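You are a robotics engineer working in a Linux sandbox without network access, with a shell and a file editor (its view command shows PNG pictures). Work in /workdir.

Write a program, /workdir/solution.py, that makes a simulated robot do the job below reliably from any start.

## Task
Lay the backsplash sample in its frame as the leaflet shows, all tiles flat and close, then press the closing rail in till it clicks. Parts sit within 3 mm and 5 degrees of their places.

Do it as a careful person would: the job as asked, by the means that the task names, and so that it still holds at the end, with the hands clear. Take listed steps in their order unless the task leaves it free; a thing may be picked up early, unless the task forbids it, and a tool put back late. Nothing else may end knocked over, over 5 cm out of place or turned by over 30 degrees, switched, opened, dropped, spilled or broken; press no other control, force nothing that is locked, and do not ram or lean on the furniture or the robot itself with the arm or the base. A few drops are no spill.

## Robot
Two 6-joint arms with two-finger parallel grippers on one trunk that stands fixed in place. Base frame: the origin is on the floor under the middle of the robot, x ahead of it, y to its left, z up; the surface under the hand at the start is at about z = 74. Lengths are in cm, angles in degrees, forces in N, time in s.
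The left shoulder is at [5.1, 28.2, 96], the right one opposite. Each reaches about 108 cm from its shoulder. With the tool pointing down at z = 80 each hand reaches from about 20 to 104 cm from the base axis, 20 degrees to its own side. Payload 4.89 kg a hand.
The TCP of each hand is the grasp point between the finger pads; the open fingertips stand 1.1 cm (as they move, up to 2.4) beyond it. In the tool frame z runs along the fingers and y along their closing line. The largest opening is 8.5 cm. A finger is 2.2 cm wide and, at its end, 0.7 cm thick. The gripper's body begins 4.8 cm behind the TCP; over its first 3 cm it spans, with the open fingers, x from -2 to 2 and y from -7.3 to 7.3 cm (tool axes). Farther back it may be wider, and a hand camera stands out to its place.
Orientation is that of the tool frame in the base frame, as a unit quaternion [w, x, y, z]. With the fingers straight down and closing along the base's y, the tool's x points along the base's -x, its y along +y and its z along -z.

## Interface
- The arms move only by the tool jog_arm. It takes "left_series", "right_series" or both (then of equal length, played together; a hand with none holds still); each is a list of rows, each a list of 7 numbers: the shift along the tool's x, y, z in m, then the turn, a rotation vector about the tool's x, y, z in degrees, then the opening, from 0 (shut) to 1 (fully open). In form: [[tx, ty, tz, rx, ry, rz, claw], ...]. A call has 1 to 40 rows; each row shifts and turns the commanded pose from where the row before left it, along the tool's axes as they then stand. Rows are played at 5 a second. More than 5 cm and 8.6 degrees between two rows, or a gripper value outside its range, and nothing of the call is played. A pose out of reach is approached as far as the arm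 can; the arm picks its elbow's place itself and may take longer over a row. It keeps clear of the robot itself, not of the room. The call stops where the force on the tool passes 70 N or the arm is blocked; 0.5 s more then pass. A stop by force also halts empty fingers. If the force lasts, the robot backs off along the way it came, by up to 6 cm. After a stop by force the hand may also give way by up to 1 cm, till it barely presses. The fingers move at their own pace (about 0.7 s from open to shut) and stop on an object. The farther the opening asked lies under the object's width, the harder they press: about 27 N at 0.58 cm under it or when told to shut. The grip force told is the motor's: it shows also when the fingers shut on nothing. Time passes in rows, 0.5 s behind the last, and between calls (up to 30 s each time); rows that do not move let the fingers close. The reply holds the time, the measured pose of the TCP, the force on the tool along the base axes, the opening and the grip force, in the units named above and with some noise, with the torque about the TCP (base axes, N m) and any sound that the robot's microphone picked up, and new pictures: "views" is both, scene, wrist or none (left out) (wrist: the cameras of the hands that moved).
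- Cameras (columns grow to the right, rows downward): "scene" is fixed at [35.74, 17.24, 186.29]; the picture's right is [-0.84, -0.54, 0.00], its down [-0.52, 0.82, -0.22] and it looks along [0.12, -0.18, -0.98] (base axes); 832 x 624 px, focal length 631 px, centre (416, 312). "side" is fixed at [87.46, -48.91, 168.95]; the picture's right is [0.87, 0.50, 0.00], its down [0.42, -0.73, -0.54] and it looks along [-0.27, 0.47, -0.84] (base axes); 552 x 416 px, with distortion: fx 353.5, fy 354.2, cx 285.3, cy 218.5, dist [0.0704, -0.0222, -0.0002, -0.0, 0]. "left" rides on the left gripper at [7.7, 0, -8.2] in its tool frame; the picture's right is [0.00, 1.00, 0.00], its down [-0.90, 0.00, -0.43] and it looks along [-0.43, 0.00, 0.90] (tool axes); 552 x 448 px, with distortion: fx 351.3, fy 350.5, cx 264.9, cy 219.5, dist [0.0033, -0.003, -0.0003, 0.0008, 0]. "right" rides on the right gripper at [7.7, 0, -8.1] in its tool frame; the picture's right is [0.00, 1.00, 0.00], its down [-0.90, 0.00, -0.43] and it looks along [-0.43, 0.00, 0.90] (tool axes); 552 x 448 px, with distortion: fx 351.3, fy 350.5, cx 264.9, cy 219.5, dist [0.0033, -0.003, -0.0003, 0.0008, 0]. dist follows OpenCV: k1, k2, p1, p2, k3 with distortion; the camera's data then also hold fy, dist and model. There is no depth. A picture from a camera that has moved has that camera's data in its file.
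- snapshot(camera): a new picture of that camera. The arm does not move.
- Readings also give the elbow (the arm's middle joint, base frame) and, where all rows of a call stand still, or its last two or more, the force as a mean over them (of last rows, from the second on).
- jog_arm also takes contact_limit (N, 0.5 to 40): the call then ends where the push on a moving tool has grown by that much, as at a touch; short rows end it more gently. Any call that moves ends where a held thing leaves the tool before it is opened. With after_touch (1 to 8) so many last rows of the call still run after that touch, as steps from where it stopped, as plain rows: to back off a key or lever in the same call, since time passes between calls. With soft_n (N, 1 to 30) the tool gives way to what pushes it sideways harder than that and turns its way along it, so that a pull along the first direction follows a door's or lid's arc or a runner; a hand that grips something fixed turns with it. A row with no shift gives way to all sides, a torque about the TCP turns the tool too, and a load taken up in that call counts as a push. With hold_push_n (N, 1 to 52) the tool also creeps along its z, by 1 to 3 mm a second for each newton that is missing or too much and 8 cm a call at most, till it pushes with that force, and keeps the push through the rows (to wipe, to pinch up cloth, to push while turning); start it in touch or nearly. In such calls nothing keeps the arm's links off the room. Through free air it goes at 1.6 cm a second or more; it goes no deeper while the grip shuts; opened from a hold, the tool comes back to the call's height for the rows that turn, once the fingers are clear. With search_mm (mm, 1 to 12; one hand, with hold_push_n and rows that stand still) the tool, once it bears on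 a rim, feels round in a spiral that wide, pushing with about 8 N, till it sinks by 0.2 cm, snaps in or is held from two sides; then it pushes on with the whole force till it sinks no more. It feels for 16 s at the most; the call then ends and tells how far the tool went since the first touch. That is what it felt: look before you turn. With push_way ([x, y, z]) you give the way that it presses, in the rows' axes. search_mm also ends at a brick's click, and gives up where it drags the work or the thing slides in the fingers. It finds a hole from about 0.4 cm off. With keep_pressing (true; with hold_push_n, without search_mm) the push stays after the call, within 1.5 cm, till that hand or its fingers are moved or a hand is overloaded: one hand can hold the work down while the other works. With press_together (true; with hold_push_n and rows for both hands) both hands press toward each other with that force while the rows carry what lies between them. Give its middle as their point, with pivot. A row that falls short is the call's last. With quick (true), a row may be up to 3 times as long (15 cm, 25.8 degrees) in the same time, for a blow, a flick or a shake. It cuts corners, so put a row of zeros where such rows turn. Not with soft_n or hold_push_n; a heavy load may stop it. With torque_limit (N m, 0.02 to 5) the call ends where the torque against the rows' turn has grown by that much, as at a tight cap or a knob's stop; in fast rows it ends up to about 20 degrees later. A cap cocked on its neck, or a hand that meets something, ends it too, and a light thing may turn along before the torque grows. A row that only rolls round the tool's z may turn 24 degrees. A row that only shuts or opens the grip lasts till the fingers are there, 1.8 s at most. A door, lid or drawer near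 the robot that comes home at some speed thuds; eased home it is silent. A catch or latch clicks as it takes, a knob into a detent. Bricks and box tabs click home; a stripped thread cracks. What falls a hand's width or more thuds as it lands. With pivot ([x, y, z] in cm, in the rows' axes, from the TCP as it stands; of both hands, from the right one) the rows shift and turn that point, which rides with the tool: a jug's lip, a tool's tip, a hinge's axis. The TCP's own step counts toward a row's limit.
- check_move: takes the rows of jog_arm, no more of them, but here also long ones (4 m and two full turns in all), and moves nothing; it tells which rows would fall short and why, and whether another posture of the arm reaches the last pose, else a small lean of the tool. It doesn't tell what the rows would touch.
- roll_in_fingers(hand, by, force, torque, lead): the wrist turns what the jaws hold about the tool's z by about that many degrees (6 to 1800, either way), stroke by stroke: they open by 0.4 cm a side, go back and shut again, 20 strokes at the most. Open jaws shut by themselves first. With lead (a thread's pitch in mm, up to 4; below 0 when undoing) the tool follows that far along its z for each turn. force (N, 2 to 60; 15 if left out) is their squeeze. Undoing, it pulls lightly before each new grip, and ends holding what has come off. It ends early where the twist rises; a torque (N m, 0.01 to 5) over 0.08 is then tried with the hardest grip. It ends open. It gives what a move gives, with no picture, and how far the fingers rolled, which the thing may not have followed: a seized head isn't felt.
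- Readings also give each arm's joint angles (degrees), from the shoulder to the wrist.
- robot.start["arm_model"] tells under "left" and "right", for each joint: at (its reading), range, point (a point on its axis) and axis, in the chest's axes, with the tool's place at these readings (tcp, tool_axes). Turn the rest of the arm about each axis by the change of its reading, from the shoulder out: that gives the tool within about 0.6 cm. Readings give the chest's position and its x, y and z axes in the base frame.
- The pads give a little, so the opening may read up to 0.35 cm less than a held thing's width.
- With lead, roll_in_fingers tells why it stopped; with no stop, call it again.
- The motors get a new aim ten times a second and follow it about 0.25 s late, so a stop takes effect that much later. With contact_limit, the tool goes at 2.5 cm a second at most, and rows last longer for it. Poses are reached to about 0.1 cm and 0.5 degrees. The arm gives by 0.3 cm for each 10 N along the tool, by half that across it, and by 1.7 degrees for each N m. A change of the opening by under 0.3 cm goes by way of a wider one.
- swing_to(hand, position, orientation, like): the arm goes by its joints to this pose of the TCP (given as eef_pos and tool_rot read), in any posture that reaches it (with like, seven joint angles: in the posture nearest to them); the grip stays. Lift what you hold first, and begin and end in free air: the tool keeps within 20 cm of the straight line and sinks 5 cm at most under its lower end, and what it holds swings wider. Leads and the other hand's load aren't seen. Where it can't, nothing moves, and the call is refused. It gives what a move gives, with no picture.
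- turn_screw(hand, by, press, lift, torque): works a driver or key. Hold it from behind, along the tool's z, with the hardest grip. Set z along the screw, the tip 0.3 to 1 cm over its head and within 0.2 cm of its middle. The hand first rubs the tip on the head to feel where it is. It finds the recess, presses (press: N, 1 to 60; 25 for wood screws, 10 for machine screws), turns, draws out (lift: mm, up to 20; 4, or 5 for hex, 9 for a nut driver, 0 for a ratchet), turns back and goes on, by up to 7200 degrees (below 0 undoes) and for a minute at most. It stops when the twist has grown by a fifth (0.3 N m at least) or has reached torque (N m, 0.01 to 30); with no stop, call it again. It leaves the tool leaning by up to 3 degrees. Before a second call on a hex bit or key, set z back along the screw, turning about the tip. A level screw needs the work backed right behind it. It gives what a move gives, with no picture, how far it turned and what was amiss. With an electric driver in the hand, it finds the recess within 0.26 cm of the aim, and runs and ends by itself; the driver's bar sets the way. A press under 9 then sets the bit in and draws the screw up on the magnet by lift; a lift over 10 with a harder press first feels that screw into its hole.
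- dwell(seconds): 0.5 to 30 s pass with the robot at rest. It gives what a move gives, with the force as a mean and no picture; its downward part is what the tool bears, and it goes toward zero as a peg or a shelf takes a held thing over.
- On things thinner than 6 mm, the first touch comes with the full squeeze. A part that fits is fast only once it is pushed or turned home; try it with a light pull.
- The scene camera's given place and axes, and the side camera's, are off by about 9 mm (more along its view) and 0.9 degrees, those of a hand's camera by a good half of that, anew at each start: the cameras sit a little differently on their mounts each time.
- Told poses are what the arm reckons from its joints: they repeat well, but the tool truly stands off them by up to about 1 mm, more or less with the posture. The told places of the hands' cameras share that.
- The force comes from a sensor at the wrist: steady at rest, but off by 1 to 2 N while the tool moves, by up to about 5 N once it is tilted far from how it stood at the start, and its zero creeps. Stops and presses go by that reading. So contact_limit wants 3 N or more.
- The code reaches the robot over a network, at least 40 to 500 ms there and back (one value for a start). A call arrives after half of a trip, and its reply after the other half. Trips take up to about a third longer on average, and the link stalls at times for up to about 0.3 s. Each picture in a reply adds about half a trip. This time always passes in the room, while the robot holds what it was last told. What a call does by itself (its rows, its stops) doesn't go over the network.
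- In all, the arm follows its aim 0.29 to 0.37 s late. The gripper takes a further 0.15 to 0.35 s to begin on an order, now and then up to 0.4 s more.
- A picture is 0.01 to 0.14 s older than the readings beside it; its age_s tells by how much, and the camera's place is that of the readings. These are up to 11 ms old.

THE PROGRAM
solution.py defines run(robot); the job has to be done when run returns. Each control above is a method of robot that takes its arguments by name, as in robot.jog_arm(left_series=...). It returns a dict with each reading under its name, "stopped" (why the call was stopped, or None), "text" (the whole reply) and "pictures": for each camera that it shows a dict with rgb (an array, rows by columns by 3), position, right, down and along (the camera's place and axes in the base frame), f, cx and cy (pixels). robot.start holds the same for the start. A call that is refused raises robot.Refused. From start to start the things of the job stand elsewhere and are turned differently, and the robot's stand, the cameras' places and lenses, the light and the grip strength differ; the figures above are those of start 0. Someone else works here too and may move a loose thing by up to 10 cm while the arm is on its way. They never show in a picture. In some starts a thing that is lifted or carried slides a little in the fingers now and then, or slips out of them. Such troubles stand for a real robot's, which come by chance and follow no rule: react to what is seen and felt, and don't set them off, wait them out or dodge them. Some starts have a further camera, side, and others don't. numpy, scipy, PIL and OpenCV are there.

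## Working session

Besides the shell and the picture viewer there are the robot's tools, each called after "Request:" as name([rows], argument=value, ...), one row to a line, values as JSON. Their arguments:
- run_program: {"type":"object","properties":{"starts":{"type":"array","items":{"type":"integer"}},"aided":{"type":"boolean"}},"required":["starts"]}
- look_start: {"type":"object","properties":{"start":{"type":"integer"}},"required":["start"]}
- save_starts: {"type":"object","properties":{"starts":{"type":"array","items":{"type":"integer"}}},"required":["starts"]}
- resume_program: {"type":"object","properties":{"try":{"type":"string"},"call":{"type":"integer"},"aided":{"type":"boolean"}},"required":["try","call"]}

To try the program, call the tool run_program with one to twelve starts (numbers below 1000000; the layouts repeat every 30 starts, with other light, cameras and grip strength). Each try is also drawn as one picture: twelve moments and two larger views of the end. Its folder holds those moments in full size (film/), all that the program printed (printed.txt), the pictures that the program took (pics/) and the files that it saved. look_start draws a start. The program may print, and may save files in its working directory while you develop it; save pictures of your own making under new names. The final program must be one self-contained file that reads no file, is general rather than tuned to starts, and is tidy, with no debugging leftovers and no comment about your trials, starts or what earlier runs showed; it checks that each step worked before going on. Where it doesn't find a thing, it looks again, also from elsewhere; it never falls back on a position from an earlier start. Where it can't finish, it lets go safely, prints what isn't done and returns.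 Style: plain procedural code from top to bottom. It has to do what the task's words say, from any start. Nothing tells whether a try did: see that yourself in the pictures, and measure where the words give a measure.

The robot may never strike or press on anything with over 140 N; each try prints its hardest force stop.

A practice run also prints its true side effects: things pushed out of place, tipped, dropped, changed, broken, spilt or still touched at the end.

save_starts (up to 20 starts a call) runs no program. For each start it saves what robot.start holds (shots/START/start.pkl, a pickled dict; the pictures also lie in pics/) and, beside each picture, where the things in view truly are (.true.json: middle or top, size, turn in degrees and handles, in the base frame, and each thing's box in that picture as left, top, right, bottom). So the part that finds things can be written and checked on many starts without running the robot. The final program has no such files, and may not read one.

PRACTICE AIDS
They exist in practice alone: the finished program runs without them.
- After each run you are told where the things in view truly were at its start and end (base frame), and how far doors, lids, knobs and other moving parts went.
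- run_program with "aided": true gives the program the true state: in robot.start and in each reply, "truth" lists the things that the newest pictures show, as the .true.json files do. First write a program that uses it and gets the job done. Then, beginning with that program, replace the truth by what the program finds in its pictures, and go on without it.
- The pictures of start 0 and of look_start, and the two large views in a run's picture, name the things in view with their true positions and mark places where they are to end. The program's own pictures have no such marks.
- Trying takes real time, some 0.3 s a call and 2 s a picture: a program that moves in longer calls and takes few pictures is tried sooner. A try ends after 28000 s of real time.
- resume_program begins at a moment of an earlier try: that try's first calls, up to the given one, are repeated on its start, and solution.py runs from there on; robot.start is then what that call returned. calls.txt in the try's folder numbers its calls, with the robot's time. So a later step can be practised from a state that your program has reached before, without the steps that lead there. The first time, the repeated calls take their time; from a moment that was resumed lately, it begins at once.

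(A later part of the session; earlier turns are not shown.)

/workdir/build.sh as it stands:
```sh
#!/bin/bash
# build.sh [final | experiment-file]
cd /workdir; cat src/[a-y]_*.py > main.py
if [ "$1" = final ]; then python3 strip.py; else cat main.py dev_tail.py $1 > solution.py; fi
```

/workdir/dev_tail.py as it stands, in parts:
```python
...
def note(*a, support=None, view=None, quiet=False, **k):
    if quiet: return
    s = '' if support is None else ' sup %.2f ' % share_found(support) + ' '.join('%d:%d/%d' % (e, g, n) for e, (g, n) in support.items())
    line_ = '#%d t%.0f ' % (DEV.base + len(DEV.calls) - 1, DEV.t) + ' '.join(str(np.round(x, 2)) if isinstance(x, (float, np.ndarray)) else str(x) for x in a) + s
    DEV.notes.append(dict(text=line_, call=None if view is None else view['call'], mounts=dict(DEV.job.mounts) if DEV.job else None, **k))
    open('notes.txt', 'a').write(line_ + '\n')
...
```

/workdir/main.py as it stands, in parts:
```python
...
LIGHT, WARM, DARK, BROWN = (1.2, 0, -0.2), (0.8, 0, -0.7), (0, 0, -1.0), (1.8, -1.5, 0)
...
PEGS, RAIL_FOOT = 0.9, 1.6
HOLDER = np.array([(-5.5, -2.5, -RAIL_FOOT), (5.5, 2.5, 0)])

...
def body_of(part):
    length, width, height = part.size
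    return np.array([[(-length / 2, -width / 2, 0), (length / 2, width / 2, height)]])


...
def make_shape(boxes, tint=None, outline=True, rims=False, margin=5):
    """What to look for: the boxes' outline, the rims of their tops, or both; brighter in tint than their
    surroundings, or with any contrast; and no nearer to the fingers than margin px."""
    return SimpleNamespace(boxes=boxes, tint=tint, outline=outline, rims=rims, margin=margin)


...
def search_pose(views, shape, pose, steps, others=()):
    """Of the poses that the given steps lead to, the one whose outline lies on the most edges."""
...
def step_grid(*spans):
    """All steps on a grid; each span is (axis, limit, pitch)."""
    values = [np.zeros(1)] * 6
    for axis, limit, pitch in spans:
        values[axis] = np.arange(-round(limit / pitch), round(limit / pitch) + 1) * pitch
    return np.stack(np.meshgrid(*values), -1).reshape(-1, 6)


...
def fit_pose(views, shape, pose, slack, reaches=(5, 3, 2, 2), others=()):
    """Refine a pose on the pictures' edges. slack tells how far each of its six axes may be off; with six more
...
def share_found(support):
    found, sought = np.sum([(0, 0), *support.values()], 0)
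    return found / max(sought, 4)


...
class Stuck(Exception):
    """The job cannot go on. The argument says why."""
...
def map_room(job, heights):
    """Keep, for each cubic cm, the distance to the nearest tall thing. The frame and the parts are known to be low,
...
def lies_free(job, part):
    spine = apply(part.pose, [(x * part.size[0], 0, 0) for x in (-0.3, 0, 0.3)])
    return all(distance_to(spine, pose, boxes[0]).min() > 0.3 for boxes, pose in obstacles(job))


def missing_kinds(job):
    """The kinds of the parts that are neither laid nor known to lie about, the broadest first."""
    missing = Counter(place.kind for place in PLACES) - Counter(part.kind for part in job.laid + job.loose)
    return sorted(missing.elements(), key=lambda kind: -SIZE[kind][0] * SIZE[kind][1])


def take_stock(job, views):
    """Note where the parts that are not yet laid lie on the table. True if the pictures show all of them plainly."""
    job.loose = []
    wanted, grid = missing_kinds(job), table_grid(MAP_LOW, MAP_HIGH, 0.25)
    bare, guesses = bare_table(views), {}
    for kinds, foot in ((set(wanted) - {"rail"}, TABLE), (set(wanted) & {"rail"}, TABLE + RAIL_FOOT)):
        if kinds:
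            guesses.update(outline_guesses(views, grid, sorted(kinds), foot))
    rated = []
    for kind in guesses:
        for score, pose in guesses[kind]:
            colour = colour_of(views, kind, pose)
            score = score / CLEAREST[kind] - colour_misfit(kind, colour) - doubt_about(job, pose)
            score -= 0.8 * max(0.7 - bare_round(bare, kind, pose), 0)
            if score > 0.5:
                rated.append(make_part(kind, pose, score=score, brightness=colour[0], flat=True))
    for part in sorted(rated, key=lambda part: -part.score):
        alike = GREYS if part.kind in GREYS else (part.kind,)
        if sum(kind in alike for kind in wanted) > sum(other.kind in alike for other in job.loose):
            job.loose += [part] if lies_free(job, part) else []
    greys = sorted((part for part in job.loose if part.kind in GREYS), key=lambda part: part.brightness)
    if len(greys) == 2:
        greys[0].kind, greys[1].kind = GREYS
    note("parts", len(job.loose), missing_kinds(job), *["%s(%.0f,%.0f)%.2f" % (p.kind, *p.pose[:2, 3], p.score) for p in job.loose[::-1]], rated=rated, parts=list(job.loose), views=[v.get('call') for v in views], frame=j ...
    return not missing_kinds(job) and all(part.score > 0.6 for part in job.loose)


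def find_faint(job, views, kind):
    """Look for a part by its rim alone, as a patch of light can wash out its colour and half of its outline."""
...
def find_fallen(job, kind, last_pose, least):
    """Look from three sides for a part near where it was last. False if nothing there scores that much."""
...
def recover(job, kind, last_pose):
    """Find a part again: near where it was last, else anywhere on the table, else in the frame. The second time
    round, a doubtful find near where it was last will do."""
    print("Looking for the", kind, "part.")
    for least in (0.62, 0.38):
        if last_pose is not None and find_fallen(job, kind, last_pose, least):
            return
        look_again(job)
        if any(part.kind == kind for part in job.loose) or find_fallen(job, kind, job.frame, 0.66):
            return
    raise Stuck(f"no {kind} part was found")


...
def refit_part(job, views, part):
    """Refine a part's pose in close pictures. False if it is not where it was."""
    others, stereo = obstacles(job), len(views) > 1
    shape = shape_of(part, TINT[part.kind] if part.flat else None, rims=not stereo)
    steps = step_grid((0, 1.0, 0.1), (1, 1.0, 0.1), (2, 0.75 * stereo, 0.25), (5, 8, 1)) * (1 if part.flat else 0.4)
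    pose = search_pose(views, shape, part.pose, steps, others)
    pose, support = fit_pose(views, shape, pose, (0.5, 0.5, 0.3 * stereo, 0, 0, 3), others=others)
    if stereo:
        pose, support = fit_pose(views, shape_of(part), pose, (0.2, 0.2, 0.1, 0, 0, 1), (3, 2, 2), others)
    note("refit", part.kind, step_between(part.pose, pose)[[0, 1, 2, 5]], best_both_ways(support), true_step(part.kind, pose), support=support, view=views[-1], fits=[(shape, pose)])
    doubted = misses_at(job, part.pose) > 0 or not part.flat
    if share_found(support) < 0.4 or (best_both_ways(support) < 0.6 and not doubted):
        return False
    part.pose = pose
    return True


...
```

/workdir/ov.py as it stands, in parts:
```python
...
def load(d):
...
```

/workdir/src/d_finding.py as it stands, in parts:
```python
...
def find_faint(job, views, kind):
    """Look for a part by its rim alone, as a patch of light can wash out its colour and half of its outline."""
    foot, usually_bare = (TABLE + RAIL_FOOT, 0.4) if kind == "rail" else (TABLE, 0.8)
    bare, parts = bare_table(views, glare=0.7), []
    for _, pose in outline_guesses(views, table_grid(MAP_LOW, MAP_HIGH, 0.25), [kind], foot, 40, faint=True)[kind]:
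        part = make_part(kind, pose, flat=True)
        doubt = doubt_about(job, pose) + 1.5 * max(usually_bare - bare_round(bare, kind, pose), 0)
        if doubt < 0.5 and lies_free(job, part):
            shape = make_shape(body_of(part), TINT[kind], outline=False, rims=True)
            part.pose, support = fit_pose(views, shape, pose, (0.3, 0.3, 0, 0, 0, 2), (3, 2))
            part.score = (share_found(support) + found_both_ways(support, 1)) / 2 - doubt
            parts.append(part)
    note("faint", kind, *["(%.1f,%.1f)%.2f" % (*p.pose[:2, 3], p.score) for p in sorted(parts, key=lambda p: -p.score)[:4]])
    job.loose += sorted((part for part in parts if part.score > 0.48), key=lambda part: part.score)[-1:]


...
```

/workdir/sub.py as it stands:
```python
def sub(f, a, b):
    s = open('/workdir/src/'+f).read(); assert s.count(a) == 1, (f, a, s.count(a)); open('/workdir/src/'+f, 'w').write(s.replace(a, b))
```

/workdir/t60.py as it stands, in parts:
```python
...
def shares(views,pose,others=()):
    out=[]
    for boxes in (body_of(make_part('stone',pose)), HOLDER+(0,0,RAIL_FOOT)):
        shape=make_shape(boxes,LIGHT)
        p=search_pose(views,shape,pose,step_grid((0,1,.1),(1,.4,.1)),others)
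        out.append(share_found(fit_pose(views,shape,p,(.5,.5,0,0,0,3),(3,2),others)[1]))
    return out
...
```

```bash
cd /workdir && sed -i 's/HOLDER+(0,0,RAIL_FOOT))/HOLDER[None]+(0,0,RAIL_FOOT))/' t60.py && time python3 t60.py
```

```text
close 185
   runs/032_start478 #109 t [ 82.5 -23.3  74. ] stone 0.52 holder 1.00
   runs/032_start478 #150 t [37.9 -2.1 74. ] stone 0.51 holder 0.99
   runs/032_start478 #128 t [37.9 -1.9 74. ] stone 0.52 holder 0.99
   runs/031_start451 #360 t [52.2 31.6 74. ] stone 0.81 holder 0.62
   runs/030_start443 #87 t2 [70.2 16.8 74. ] stone 0.79 holder 0.53
   runs/032_start459 #457 t [66.2  3.2 76.7] stone 0.79 holder 0.49
   runs/031_start451 #347 t [52.5 31.6 74. ] stone 0.85 holder 0.55
   runs/032_start451 #150 t [70.1 20.  74. ] stone 0.81 holder 0.50
   runs/032_start451 #366 t [52.4 31.6 74. ] stone 0.84 holder 0.51
   runs/032_start451 #108 t [76.9 19.8 74. ] stone 0.81 holder 0.48
   runs/031_start451 #87 t2 [64.1 17.  74. ] stone 0.81 holder 0.47
   runs/030_start443 #300 t [57.9 19.1 74. ] stone 0.76 holder 0.42
median [0.99 0.47]
far 233
   runs/032_start478 #84 t2 0.62 [ 82.5 -23.3  74. ] stone 0.54 holder 0.83
   runs/032_start478 #62 t1 0.54 [ 82.8 -22.8  74. ] stone 0.55 holder 0.81
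   runs/032_start459 #62 t1 0.84 [47.  30.5 74. ] stone 0.89 holder 0.87
   runs/030_start443 #62 t1 0.89 [40.  -5.2 74. ] stone 0.75 holder 0.71
   runs/030_start443 #84 t2 0.93 [40.1 -5.1 74. ] stone 0.81 holder 0.75
   runs/032_start470 #49 t1 0.97 [54.4 22.  74. ] stone 0.91 holder 0.85
   runs/030_start442 #49 t1 0.96 [47.5 25.8 74. ] stone 0.96 holder 0.90
   runs/030_start439 #49 t9 0.96 [59.7 19.5 74. ] stone 0.88 holder 0.82
   runs/030_start442 #195 t 0.92 [47.6 25.8 74. ] stone 0.88 holder 0.81
   runs/032_start459 #49 t1 0.97 [71.  16.8 74. ] stone 0.82 holder 0.75
   runs/030_start443 #62 t1 0.61 [70.2 16.8 74. ] stone 0.78 holder 0.71
   runs/032_start466 #49 t1 0.99 [62.5 15.2 74. ] stone 0.85 holder 0.78
median [0.93 0.75]
real	0m45.482s
user	1m22.585s
sys	0m1.122s
```

```bash
cd /workdir && cp -r src src_v3 && python3 - <<'E'
from sub import sub
sub('a_geometry.py','''HOLDER = np.array([(-5.5, -2.5, -RAIL_FOOT), (5.5, 2.5, 0)])''','''HOLDER = np.array([(-5.5, -2.5, 0), (5.5, 2.5, RAIL_FOOT)])''')
sub('d_finding.py','''def missing_kinds(job):''','''def is_holder(views, part):
    """Whether what looks like a stone tile is the rail's holder, which is as wide but a little longer."""
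    if part.kind != "stone" or not part.flat:
        return False
    shares = []
    for boxes in (body_of(part), HOLDER[None]):
        shape = make_shape(boxes, LIGHT)
        pose = search_pose(views, shape, part.pose, step_grid((0, 1.0, 0.1), (1, 0.4, 0.1)))
        shares.append(share_found(fit_pose(views, shape, pose, (0.5, 0.5, 0, 0, 0, 3), (3, 2))[1]))
    note("holder?", part.pose[:3, 3], *shares, quiet=shares[1] < shares[0])
    return shares[1] > shares[0] + 0.12


def missing_kinds(job):''')
sub('d_finding.py','''job.loose += [part] if lies_free(job, part) else []''','''job.loose += [part] if lies_free(job, part) and not is_holder(views, part) else []''')
sub('d_finding.py','''        if any(part.kind == kind for part in job.loose) or find_fallen(job, kind, job.frame, 0.66):
            return
    raise Stuck(f"no {kind} part was found")''','''        if kind not in missing_kinds(job) or find_fallen(job, kind, job.frame, 0.66):
            return
    if not any(part.kind == kind for part in job.loose):
        raise Stuck(f"no {kind} part was found")''')
sub('e_picking.py','''    part.pose = pose
    return True
''','''    part.pose = pose
    return not is_holder(views, part)
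''')
E
grep -n "HOLDER" src/*; ./build.sh; cat > t61.py <<'E'
from ov import *
import main,time
main.note=lambda *a,**k:print(*a) if not k.get('quiet') else None
calls,notes,T,view=load('032_start478'); H=[n for n in notes if 'heights' in n][0]['heights']
for n in [n for n in notes if 'rated' in n][:3]:
    V=[view(i,n['mounts']) for i in n['views']]
    job=SimpleNamespace(frame=n['frame'],laid=[],loose=[],missed=[]); map_room(job,H)
    t=time.time(); print(take_stock(job,V),time.time()-t)
    for k in missing_kinds(job): find_faint(job,V,k)
E
python3 t61.py | cut -c1-300
```

```text
src/a_geometry.py:43:HOLDER = np.array([(-5.5, -2.5, 0), (5.5, 2.5, RAIL_FOOT)])
src/d_finding.py:193:    for boxes in (body_of(part), HOLDER[None]):
src/e_picking.py:162:    taken += [(pose, HOLDER) for pose in job.missed + [job.holder] if pose is not None]
parts 13 ['stone'] square(60,32)0.73 black(41,-18)0.82 stone(97,33)0.86 black(49,-8)0.89 square(91,-29)0.92 stone(86,40)0.92 stone(70,26)0.95 stone(56,50)0.96 amber(63,-32)0.97 copper(61,-19)0.98 rail(73,-22)1.00 slate(45,-34)1.03 pearl(55,-24)1.09
False 27.540759563446045
faint stone (49.7,33.0)0.65 (82.9,-22.1)0.45 (80.6,-49.1)0.38 (34.8,-62.7)0.36
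holder? [ 82.75 -22.75  74.  ] 0.5517241379310345 0.8064516129032258
parts 13 ['stone'] square(60,32)0.75 stone(97,33)0.84 black(41,-18)0.85 black(49,-8)0.90 stone(70,26)0.92 stone(86,40)0.92 stone(56,50)0.93 square(91,-29)0.94 rail(73,-22)0.94 slate(45,-34)0.98 amber(63,-32)1.02 copper(61,-19)1.02 pearl(55,-24)1.08
False 19.121760368347168
faint stone (49.7,33.0)0.77 (69.6,-44.2)0.42 (50.7,35.4)0.32 (80.7,-49.2)0.25
holder? [ 82.75 -23.    74.  ] 0.5459770114942529 0.8324873096446701
parts 13 ['stone'] square(60,32)0.72 black(41,-18)0.84 stone(97,33)0.85 stone(70,26)0.90 stone(86,40)0.93 stone(56,50)0.94 square(91,-29)0.98 black(49,-8)0.98 amber(63,-32)1.00 rail(73,-22)1.00 copper(61,-19)1.00 slate(45,-34)1.00 pearl(55,-24)1.07
False 29.015211820602417
faint stone (49.7,33.0)0.67 (82.8,-23.5)0.49 (92.2,-51.5)0.31 (35.0,-62.7)0.28
```

```bash
cd /workdir && python3 - <<'E'
from sub import sub
sub('d_finding.py','''    job.loose += sorted((part for part in parts if part.score > 0.48), key=lambda part: part.score)[-1:]
''','''    parts = [part for part in parts if part.score > 0.48 and not is_holder(views, part)]
    job.loose += sorted(parts, key=lambda part: part.score)[-1:]
''')
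E
./build.sh; python3 -c "import solution"
```

```text
(no output)
```

Request:
run_program(starts=[478,508,471,480,481,482,483,484,485,486], aided=false)

```text
start 478: the program ran to its end; ended at 1054 s after 423 calls; force stops 0; side effects: none; picture: runs/033_start478/film.png
truly, at the start (base frame, cm): sample frame middle [68.0, 3.8, 75.3], turned 91.0 degrees; stone tile middle [97.2, 33.0, 74.6], turned -47.0 degrees; stone tile middle [56.4, 49.5, 74.6], turned 99.0 degrees; black strip middle [41.3, -18.1, 74.6], turned 178.0 degrees; amber strip middle [62.9, -31.8, 74.6], turned -5.0 degrees; slate strip middle [44.8, -33.8, 74.6], turned 65.0 degrees; black strip middle [48.6, -8.4, 74.6], turned 69.0 degrees; copper strip middle [61.3, -18.6, 74.6], turned -75.0 degrees; pearl strip middle [55.2, -24.4, 74.6], turned 75.0 degrees; square stone tile middle [59.5, 32.3, 74.6], turned 52.0 degrees; stone tile middle [49.7, 33.0, 74.6], turned 66.0 degrees; square stone tile middle [90.9, -29.2, 74.6], turned -87.0 degrees; stone tile middle [85.5, 40.0, 74.6], turned 72.0 degrees; stone tile middle [70.6, 25.8, 74.6], turned 141.0 degrees; closing rail middle [73.1, -22.3, 75.2], turned 73.0 degrees; drilled stile middle [63.6, -42.5, 85.4], turned -90.0 degrees
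truly, at the end (base frame, cm): sample frame middle [68.0, 3.8, 75.3], turned 91.0 degrees; stone tile middle [75.5, -1.1, 76.0], turned 91.0 degrees; stone tile middle [75.3, 8.9, 76.0], turned -89.0 degrees; black strip middle [65.3, 7.3, 76.0], turned 91.0 degrees; amber strip middle [63.6, 10.2, 76.0], turned -89.0 degrees; slate strip middle [65.5, -2.8, 76.0], turned 91.0 degrees; black strip middle [63.8, 0.2, 76.0], turned 91.0 degrees; copper strip middle [67.1, 0.2, 76.0], turned 91.0 degrees; pearl strip middle [66.9, 10.3, 76.0], turned -89.0 degrees; square stone tile middle [70.2, 11.2, 76.0], turned 1.0 degrees; stone tile middle [60.3, 8.6, 76.0], turned -89.0 degrees; square stone tile middle [70.6, -3.7, 76.0], turned 1.0 degrees; stone tile middle [70.3, 3.7, 76.0], turned 91.0 degrees; stone tile middle [60.5, -1.4, 76.0], turned -89.0 degrees; closing rail middle [79.5, 4.0, 75.8], turned -89.0 degrees; drilled stile middle [63.6, -42.5, 85.4], turned -90.0 degrees
Looking for the slate part.
Looking for the stone part.
All tiles are laid and the rail has clicked in.

start 508: the program ran to its end; ended at 910 s after 356 calls; force stops 0; side effects: none; picture: runs/033_start508/film.png
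truly, at the start (base frame, cm): sample frame middle [68.0, 3.8, 75.3], turned 91.0 degrees; stone tile middle [97.2, 33.0, 74.6], turned -47.0 degrees; stone tile middle [56.4, 49.5, 74.6], turned 99.0 degrees; black strip middle [41.3, -18.1, 74.6], turned 178.0 degrees; amber strip middle [62.9, -31.8, 74.6], turned -5.0 degrees; slate strip middle [44.8, -33.8, 74.6], turned 65.0 degrees; black strip middle [48.6, -8.4, 74.6], turned 69.0 degrees; copper strip middle [61.3, -18.6, 74.6], turned -75.0 degrees; pearl strip middle [55.2, -24.4, 74.6], turned 75.0 degrees; square stone tile middle [59.5, 32.3, 74.6], turned 52.0 degrees; stone tile middle [49.7, 33.0, 74.6], turned 66.0 degrees; square stone tile middle [90.9, -29.2, 74.6], turned -87.0 degrees; stone tile middle [85.5, 40.0, 74.6], turned 72.0 degrees; stone tile middle [70.6, 25.8, 74.6], turned 141.0 degrees; closing rail middle [73.1, -22.3, 75.2], turned 73.0 degrees; drilled stile middle [63.6, -42.5, 85.4], turned -90.0 degrees
truly, at the end (base frame, cm): sample frame middle [68.0, 3.8, 75.3], turned 91.0 degrees; stone tile middle [75.5, -1.1, 76.0], turned 91.0 degrees; stone tile middle [75.3, 8.9, 76.0], turned -89.0 degrees; black strip middle [65.3, 7.3, 76.0], turned 91.0 degrees; amber strip middle [63.6, 10.2, 76.0], turned -89.0 degrees; slate strip middle [65.5, -2.8, 76.0], turned 91.0 degrees; black strip middle [63.8, 0.2, 76.0], turned 91.0 degrees; copper strip middle [67.1, 0.2, 76.0], turned 91.0 degrees; pearl strip middle [66.9, 10.3, 76.0], turned -89.0 degrees; square stone tile middle [70.2, 11.3, 76.0], turned 2.0 degrees; stone tile middle [60.4, 8.6, 76.0], turned -89.0 degrees; square stone tile middle [70.5, -3.7, 76.0], turned 1.0 degrees; stone tile middle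 [70.4, 3.8, 76.0], turned 91.0 degrees; stone tile middle [60.6, -1.4, 76.0], turned -89.0 degrees; closing rail middle [79.5, 4.0, 75.8], turned -89.0 degrees; drilled stile middle [63.6, -42.5, 85.4], turned -90.0 degrees
All tiles are laid and the rail has clicked in.

start 471: the program ran to its end; ended at 845 s after 400 calls; force stops 0; side effects: none; picture: runs/033_start471/film.png
truly, at the start (base frame, cm): sample frame middle [76.0, -2.0, 75.3], turned -90.0 degrees; stone tile middle [95.9, 25.8, 74.6], turned -40.0 degrees; stone tile middle [56.8, 41.5, 74.6], turned 83.0 degrees; black strip middle [57.1, -21.0, 74.6], turned -170.0 degrees; amber strip middle [69.8, -24.9, 74.6], turned -25.0 degrees; slate strip middle [44.0, -43.1, 74.6], turned -79.0 degrees; black strip middle [52.0, 1.6, 74.6], turned -153.0 degrees; copper strip middle [55.6, -31.3, 74.6], turned 93.0 degrees; pearl strip middle [77.4, -38.6, 74.6], turned -45.0 degrees; square stone tile middle [84.9, 18.8, 74.6], turned 19.0 degrees; stone tile middle [56.5, 17.0, 74.6], turned -74.0 degrees; square stone tile middle [97.2, -31.5, 74.6], turned -33.0 degrees; stone tile middle [86.7, 43.3, 74.6], turned 41.0 degrees; stone tile middle [70.9, 21.0, 74.6], turned -65.0 degrees; closing rail middle [87.2, -31.6, 75.9], turned -93.0 degrees
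truly, at the end (base frame, cm): sample frame middle [76.0, -2.0, 75.3], turned -90.0 degrees; stone tile middle [83.5, -7.1, 76.0], turned 90.0 degrees; stone tile middle [68.5, 3.1, 76.0], turned -90.0 degrees; black strip middle [78.6, -5.6, 76.0], turned -90.0 degrees; amber strip middle [80.2, -8.6, 76.0], turned 90.0 degrees; slate strip middle [78.6, 4.5, 76.0], turned -90.0 degrees; black strip middle [80.2, 1.5, 76.0], turned 90.0 degrees; copper strip middle [77.0, 1.5, 76.0], turned 90.0 degrees; pearl strip middle [76.9, -8.6, 76.0], turned 90.0 degrees; square stone tile middle [73.6, 5.5, 76.0], turned -90.0 degrees; stone tile middle [73.6, -2.0, 76.0], turned -90.0 degrees; square stone tile middle [73.6, -9.5, 76.0], turned 0.0 degrees; stone tile middle [68.6, -7.0, 76.0], turned 90.0 degrees; stone tile middle [83.6, 3.0, 76.0], turned -90.0 degrees; closing rail middle [64.5, -2.0, 75.8], turned 90.0 degrees; drilled stile middle [68.6, -52.5, 85.4], turned -90.0 degrees
Looking for the stone part.
All tiles are laid and the rail has clicked in.

start 480: the program ran to its end; ended at 918 s after 397 calls; force stops 0; side effects: none; picture: runs/033_start480/film.png
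truly, at the start (base frame, cm): sample frame middle [67.3, -0.2, 75.3], turned 89.0 degrees; stone tile middle [42.3, 12.2, 74.6], turned -173.0 degrees; stone tile middle [43.2, 23.9, 74.6], turned -59.0 degrees; black strip middle [43.7, -24.9, 74.6], turned 141.0 degrees; amber strip middle [43.6, -14.9, 74.6], turned 131.0 degrees; slate strip middle [43.5, -35.6, 74.6], turned 129.0 degrees; black strip middle [65.9, -21.4, 74.6], turned -74.0 degrees; copper strip middle [52.7, -22.0, 74.6], turned 96.0 degrees; pearl strip middle [81.0, -35.5, 74.6], turned 86.0 degrees; square stone tile middle [46.8, 40.2, 74.6], turned -178.0 degrees; stone tile middle [43.9, -2.0, 74.6], turned -67.0 degrees; square stone tile middle [60.0, -39.0, 74.6], turned 168.0 degrees; stone tile middle [74.4, 18.7, 74.6], turned -25.0 degrees; stone tile middle [83.5, 33.4, 74.6], turned -11.0 degrees; closing rail middle [74.1, -26.4, 75.9], turned -99.0 degrees; drilled stile middle [58.6, -47.5, 85.4], turned -90.0 degrees
truly, at the end (base frame, cm): sample frame middle [67.3, -0.2, 75.3], turned 89.0 degrees; stone tile middle [59.8, 5.0, 76.0], turned 89.0 degrees; stone tile middle [74.8, 4.6, 76.0], turned -90.0 degrees; black strip middle [64.7, 3.4, 76.0], turned 89.0 degrees; amber strip middle [63.1, 6.4, 76.0], turned 89.0 degrees; slate strip middle [64.5, -6.7, 76.0], turned -91.0 degrees; black strip middle [63.0, -3.7, 76.0], turned 89.0 degrees; copper strip middle [66.2, -3.7, 76.0], turned 89.0 degrees; pearl strip middle [66.4, 6.4, 76.0], turned -91.0 degrees; square stone tile middle [69.8, 7.2, 76.0], turned 89.0 degrees; stone tile middle [59.6, -5.1, 76.0], turned 89.0 degrees; square stone tile middle [69.5, -7.8, 76.0], turned -1.0 degrees; stone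 tile middle [69.6, -0.3, 76.0], turned 89.0 degrees; stone tile middle [74.5, -5.4, 76.0], turned 89.0 degrees; closing rail middle [78.8, -0.4, 75.8], turned 89.0 degrees; drilled stile middle [58.6, -47.5, 85.4], turned -90.0 degrees
Looking for the stone part.
Looking for the rail part.
All tiles are laid and the rail has clicked in.

start 481: the program ran to its end; ended at 922 s after 405 calls; force stops 0; side effects: none; picture: runs/033_start481/film.png
truly, at the start (base frame, cm): sample frame middle [66.8, -4.2, 75.3], turned 8.0 degrees; stone tile middle [38.3, 7.7, 74.6], turned -87.0 degrees; stone tile middle [33.2, 22.7, 74.6], turned -117.0 degrees; black strip middle [42.0, -24.9, 74.6], turned 13.0 degrees; amber strip middle [62.2, -32.5, 74.6], turned 34.0 degrees; slate strip middle [62.1, -43.9, 74.6], turned 45.0 degrees; black strip middle [67.2, -22.1, 74.6], turned -175.0 degrees; copper strip middle [36.9, -7.9, 74.6], turned 73.0 degrees; pearl strip middle [51.2, -33.3, 74.6], turned -126.0 degrees; square stone tile middle [86.4, 38.0, 74.6], turned -101.0 degrees; stone tile middle [64.1, 17.0, 74.6], turned -90.0 degrees; square stone tile middle [41.9, -38.0, 74.6], turned -110.0 degrees; stone tile middle [52.4, 31.5, 74.6], turned 63.0 degrees; stone tile middle [76.8, 19.8, 74.6], turned -98.0 degrees; closing rail middle [78.4, -32.6, 75.9], turned -91.0 degrees; drilled stile middle [58.6, -52.5, 85.4], turned -90.0 degrees
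truly, at the end (base frame, cm): sample frame middle [66.8, -4.2, 75.3], turned 8.0 degrees; stone tile middle [67.1, -6.6, 76.0], turned 8.0 degrees; stone tile middle [72.7, -10.8, 76.0], turned -172.0 degrees; black strip middle [69.9, -1.1, 76.0], turned -172.0 degrees; amber strip middle [72.7, 0.9, 76.0], turned -172.0 degrees; slate strip middle [60.0, -2.6, 76.0], turned -172.0 degrees; black strip middle [62.7, -0.5, 76.0], turned -172.0 degrees; copper strip middle [63.2, -3.8, 76.0], turned 8.0 degrees; pearl strip middle [73.1, -2.3, 76.0], turned -172.0 degrees; square stone tile middle [74.6, -5.5, 76.0], turned -172.0 degrees; stone tile middle [60.7, 2.6, 76.0], turned 8.0 degrees; square stone tile middle [59.7, -7.7, 76.0], turned -82.0 degrees; stone tile middle [62.8, -12.3, 76.0], turned 8.0 degrees; stone tile middle [70.6, 4.0, 76.0], turned -172.0 degrees; closing rail middle [68.4, -15.6, 75.8], turned 8.0 degrees; drilled stile middle [58.6, -52.5, 85.4], turned -90.0 degrees
Looking for the square part.
All tiles are laid and the rail has clicked in.

start 482: the program ran to its end; ended at 859 s after 398 calls; force stops 0; side effects: none; picture: runs/033_start482/film.png
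truly, at the start (base frame, cm): sample frame middle [70.8, 6.1, 75.3], turned -88.0 degrees; stone tile middle [61.2, 25.0, 74.6], turned -89.0 degrees; stone tile middle [62.4, 39.8, 74.6], turned -96.0 degrees; black strip middle [52.4, -16.9, 74.6], turned -33.0 degrees; amber strip middle [61.3, -34.7, 74.6], turned -173.0 degrees; slate strip middle [45.7, 8.3, 74.6], turned 168.0 degrees; black strip middle [71.9, -16.3, 74.6], turned -110.0 degrees; copper strip middle [61.2, -21.1, 74.6], turned -87.0 degrees; pearl strip middle [43.6, -26.7, 74.6], turned -28.0 degrees; square stone tile middle [43.4, 37.4, 74.6], turned -91.0 degrees; stone tile middle [72.3, 26.7, 74.6], turned 14.0 degrees; square stone tile middle [76.4, -37.9, 74.6], turned -20.0 degrees; stone tile middle [53.0, 28.1, 74.6], turned -90.0 degrees; stone tile middle [87.9, 35.5, 74.6], turned 58.0 degrees; closing rail middle [82.6, -22.8, 75.9], turned -90.0 degrees; drilled stile middle [63.6, -42.5, 85.4], turned -90.0 degrees
truly, at the end (base frame, cm): sample frame middle [70.8, 6.1, 75.3], turned -88.0 degrees; stone tile middle [78.5, 1.4, 76.0], turned 92.0 degrees; stone tile middle [63.3, 10.9, 76.0], turned 91.0 degrees; black strip middle [73.5, 2.6, 76.0], turned 92.0 degrees; amber strip middle [75.2, -0.3, 76.0], turned -88.0 degrees; slate strip middle [73.2, 12.7, 76.0], turned 92.0 degrees; black strip middle [75.0, 9.8, 76.0], turned 92.0 degrees; copper strip middle [71.7, 9.7, 76.0], turned 92.0 degrees; pearl strip middle [71.9, -0.4, 76.0], turned 92.0 degrees; square stone tile middle [68.2, 13.6, 76.0], turned -178.0 degrees; stone tile middle [78.2, 11.3, 76.0], turned -88.0 degrees; square stone tile middle [68.6, -1.4, 76.0], turned 2.0 degrees; stone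 tile middle [68.4, 6.1, 76.0], turned -89.0 degrees; stone tile middle [63.5, 1.0, 76.0], turned 92.0 degrees; closing rail middle [59.3, 5.8, 75.8], turned 91.0 degrees; drilled stile middle [63.6, -42.5, 85.4], turned -90.0 degrees
Looking for the stone part.
Looking for the stone part.
All tiles are laid and the rail has clicked in.

start 483: the program ran to its end; ended at 1034 s after 435 calls; force stops 0; side effects: none; picture: runs/033_start483/film.png
truly, at the start (base frame, cm): sample frame middle [67.8, -4.0, 75.3], turned -89.0 degrees; stone tile middle [47.9, 24.6, 74.6], turned 50.0 degrees; stone tile middle [37.9, 10.7, 74.6], turned 99.0 degrees; black strip middle [33.2, -18.6, 74.6], turned 10.0 degrees; amber strip middle [55.6, -34.2, 74.6], turned -82.0 degrees; slate strip middle [43.5, -34.7, 74.6], turned -71.0 degrees; black strip middle [61.7, -26.1, 74.6], turned 82.0 degrees; copper strip middle [71.9, -31.8, 74.6], turned 94.0 degrees; pearl strip middle [49.4, -27.8, 74.6], turned 79.0 degrees; square stone tile middle [83.2, 27.1, 74.6], turned -97.0 degrees; stone tile middle [61.6, 16.0, 74.6], turned -24.0 degrees; square stone tile middle [46.5, -17.8, 74.6], turned 66.0 degrees; stone tile middle [66.9, 28.1, 74.6], turned -81.0 degrees; stone tile middle [57.5, 41.0, 74.6], turned -84.0 degrees; closing rail middle [78.3, -34.8, 75.9], turned -94.0 degrees; drilled stile middle [58.6, -52.5, 85.4], turned -90.0 degrees
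truly, at the end (base frame, cm): sample frame middle [67.8, -4.0, 75.3], turned -89.0 degrees; stone tile middle [60.4, 0.9, 76.0], turned -89.0 degrees; stone tile middle [65.5, -4.0, 76.0], turned 91.0 degrees; black strip middle [70.5, -7.6, 76.0], turned 91.0 degrees; amber strip middle [72.1, -10.5, 76.0], turned 91.0 degrees; slate strip middle [70.4, 2.5, 76.0], turned -89.0 degrees; black strip middle [72.0, -0.5, 76.0], turned -89.0 degrees; copper strip middle [68.8, -0.5, 76.0], turned 91.0 degrees; pearl strip middle [68.8, -10.6, 76.0], turned 90.0 degrees; square stone tile middle [65.5, -11.5, 76.0], turned 1.0 degrees; stone tile middle [75.3, 1.1, 76.0], turned -89.0 degrees; square stone tile middle [65.4, 3.5, 76.0], turned 1.0 degrees; stone tile middle [75.4, -8.9, 76.0], turned 91.0 degrees; stone tile middle [60.4, -9.1, 76.0], turned -89.0 degrees; closing rail middle [56.3, -4.2, 75.8], turned -89.0 degrees; drilled stile middle [58.6, -52.5, 85.4], turned -90.0 degrees
Looking for the stone part.
Looking for the copper part.
All tiles are laid and the rail has clicked in.

start 484: the program ran to its end; ended at 992 s after 446 calls; force stops 0; side effects: none; picture: runs/033_start484/film.png
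truly, at the start (base frame, cm): sample frame middle [76.6, 4.9, 75.3], turned -94.0 degrees; stone tile middle [57.6, 16.5, 74.6], turned -92.0 degrees; stone tile middle [52.6, 30.2, 74.6], turned 0.0 degrees; black strip middle [64.3, -25.4, 74.6], turned 97.0 degrees; amber strip middle [49.6, 4.2, 74.6], turned -120.0 degrees; slate strip middle [45.6, -10.4, 74.6], turned -58.0 degrees; black strip middle [78.7, -19.6, 74.6], turned 66.0 degrees; copper strip middle [69.2, -16.2, 74.6], turned -86.0 degrees; pearl strip middle [78.5, -35.3, 74.6], turned -148.0 degrees; square stone tile middle [47.2, 41.0, 74.6], turned 90.0 degrees; stone tile middle [86.3, 27.3, 74.6], turned 159.0 degrees; square stone tile middle [47.4, -27.5, 74.6], turned 101.0 degrees; stone tile middle [69.1, 48.9, 74.6], turned 139.0 degrees; stone tile middle [99.5, 46.4, 74.6], turned 63.0 degrees; closing rail middle [87.0, -24.4, 75.9], turned -94.0 degrees; drilled stile middle [68.6, -42.5, 85.4], turned -90.0 degrees
truly, at the end (base frame, cm): sample frame middle [76.6, 4.9, 75.3], turned -94.0 degrees; stone tile middle [83.8, -0.5, 76.0], turned 86.0 degrees; stone tile middle [74.3, 5.2, 76.0], turned -94.0 degrees; black strip middle [79.0, 1.2, 76.0], turned -94.0 degrees; amber strip middle [80.4, -1.9, 76.0], turned -94.0 degrees; slate strip middle [79.7, 11.3, 76.0], turned -94.0 degrees; black strip middle [81.1, 8.2, 76.0], turned -94.0 degrees; copper strip middle [77.9, 8.4, 76.0], turned 86.0 degrees; pearl strip middle [77.1, -1.6, 76.0], turned -94.0 degrees; square stone tile middle [74.8, 12.7, 76.0], turned -95.0 degrees; stone tile middle [84.6, 9.4, 76.0], turned 86.0 degrees; square stone tile middle [73.7, -2.4, 76.0], turned 175.0 degrees; stone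 tile middle [69.6, 10.6, 76.0], turned 86.0 degrees; stone tile middle [68.9, 0.6, 76.0], turned 86.0 degrees; closing rail middle [65.2, 5.8, 75.8], turned 86.0 degrees; drilled stile middle [68.6, -42.5, 85.4], turned -90.0 degrees
Looking for the slate part.
Looking for the black part.
Looking for the stone part.
Looking for the stone part.
Looking for the stone part.
All tiles are laid and the rail has clicked in.

start 485: the program ran to its end; ended at 1127 s after 452 calls; force stops 0; side effects: none; picture: runs/033_start485/film.png
truly, at the start (base frame, cm): sample frame middle [70.4, 8.2, 75.3], turned -80.0 degrees; stone tile middle [49.0, 30.7, 74.6], turned -120.0 degrees; stone tile middle [57.1, 52.3, 74.6], turned -72.0 degrees; black strip middle [48.7, 3.0, 74.6], turned 106.0 degrees; amber strip middle [56.4, -31.4, 74.6], turned -175.0 degrees; slate strip middle [73.1, -33.1, 74.6], turned 132.0 degrees; black strip middle [73.1, -18.8, 74.6], turned -121.0 degrees; copper strip middle [64.8, -15.1, 74.6], turned -81.0 degrees; pearl strip middle [45.6, -11.2, 74.6], turned -124.0 degrees; square stone tile middle [83.7, 46.7, 74.6], turned -80.0 degrees; stone tile middle [71.3, 30.5, 74.6], turned 0.0 degrees; square stone tile middle [55.4, -20.2, 74.6], turned 149.0 degrees; stone tile middle [70.9, 43.4, 74.6], turned -53.0 degrees; stone tile middle [86.6, 32.6, 74.6], turned 178.0 degrees; closing rail middle [82.0, -26.9, 75.9], turned -83.0 degrees; drilled stile middle [63.6, -42.5, 85.4], turned -90.0 degrees
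truly, at the end (base frame, cm): sample frame middle [70.4, 8.0, 75.3], turned -79.0 degrees; stone tile middle [68.1, 7.7, 76.0], turned 101.0 degrees; stone tile middle [64.1, 1.8, 76.0], turned -78.0 degrees; black strip middle [73.9, 12.3, 76.0], turned 101.0 degrees; amber strip middle [75.8, 2.4, 76.0], turned -79.0 degrees; slate strip middle [71.7, 14.9, 76.0], turned 101.0 degrees; black strip middle [73.6, 5.1, 76.0], turned 101.0 degrees; copper strip middle [70.7, 11.7, 76.0], turned 101.0 degrees; pearl strip middle [72.6, 1.9, 76.0], turned -79.0 degrees; square stone tile middle [66.6, 15.0, 76.0], turned 101.0 degrees; stone tile middle [76.8, 14.4, 76.0], turned -79.0 degrees; square stone tile middle [69.5, 0.3, 76.0], turned -169.0 degrees; stone tile middle [62.2, 11.6, 76.0], turned -79.0 degrees; stone tile middle [78.7, 4.6, 76.0], turned -79.0 degrees; closing rail middle [59.1, 5.8, 75.8], turned -79.0 degrees; drilled stile middle [63.6, -42.5, 85.4], turned -90.0 degrees
Looking for the stone part.
Looking for the rail part.
All tiles are laid and the rail has clicked in.

start 486: the program ran to its end; ended at 1066 s after 455 calls; force stops 0; side effects: none; picture: runs/033_start486/film.png
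truly, at the start (base frame, cm): sample frame middle [62.6, 4.1, 75.3], turned -87.0 degrees; stone tile middle [59.4, 24.9, 74.6], turned -161.0 degrees; stone tile middle [46.5, 38.8, 74.6], turned -31.0 degrees; black strip middle [44.5, -24.3, 74.6], turned 56.0 degrees; amber strip middle [35.3, -25.6, 74.6], turned -97.0 degrees; slate strip middle [53.8, -34.0, 74.6], turned 4.0 degrees; black strip middle [67.2, -18.8, 74.6], turned 56.0 degrees; copper strip middle [58.3, -19.3, 74.6], turned -78.0 degrees; pearl strip middle [88.7, -24.0, 74.6], turned -180.0 degrees; square stone tile middle [90.4, 35.6, 74.6], turned 93.0 degrees; stone tile middle [67.8, 39.1, 74.6], turned -72.0 degrees; square stone tile middle [42.4, -12.2, 74.6], turned -59.0 degrees; stone tile middle [39.0, 15.8, 74.6], turned -104.0 degrees; stone tile middle [73.1, 26.7, 74.6], turned 155.0 degrees; closing rail middle [75.8, -27.0, 75.9], turned -92.0 degrees; drilled stile middle [58.6, -42.5, 85.4], turned -90.0 degrees
truly, at the end (base frame, cm): sample frame middle [62.6, 4.1, 75.3], turned -87.0 degrees; stone tile middle [70.4, -0.5, 76.0], turned -87.0 degrees; stone tile middle [55.0, 8.7, 76.0], turned -88.0 degrees; black strip middle [65.4, 0.7, 76.0], turned 93.0 degrees; amber strip middle [67.2, -2.3, 76.0], turned -87.0 degrees; slate strip middle [64.9, 10.7, 76.0], turned -87.0 degrees; black strip middle [66.7, 7.8, 76.0], turned 93.0 degrees; copper strip middle [63.4, 7.7, 76.0], turned -87.0 degrees; pearl strip middle [63.9, -2.4, 76.0], turned -87.0 degrees; square stone tile middle [60.6, -3.6, 76.0], turned -178.0 degrees; stone tile middle [55.4, -1.3, 76.0], turned 93.0 degrees; square stone tile middle [59.9, 11.5, 76.0], turned -178.0 degrees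; stone tile middle [60.3, 4.0, 76.0], turned -88.0 degrees; stone tile middle [69.9, 9.5, 76.0], turned 93.0 degrees; closing rail middle [51.1, 3.6, 75.8], turned 93.0 degrees; drilled stile middle [58.6, -42.5, 85.4], turned -90.0 degrees
Looking for the stone part.
Looking for the stone part.
All tiles are laid and the rail has clicked in.
```

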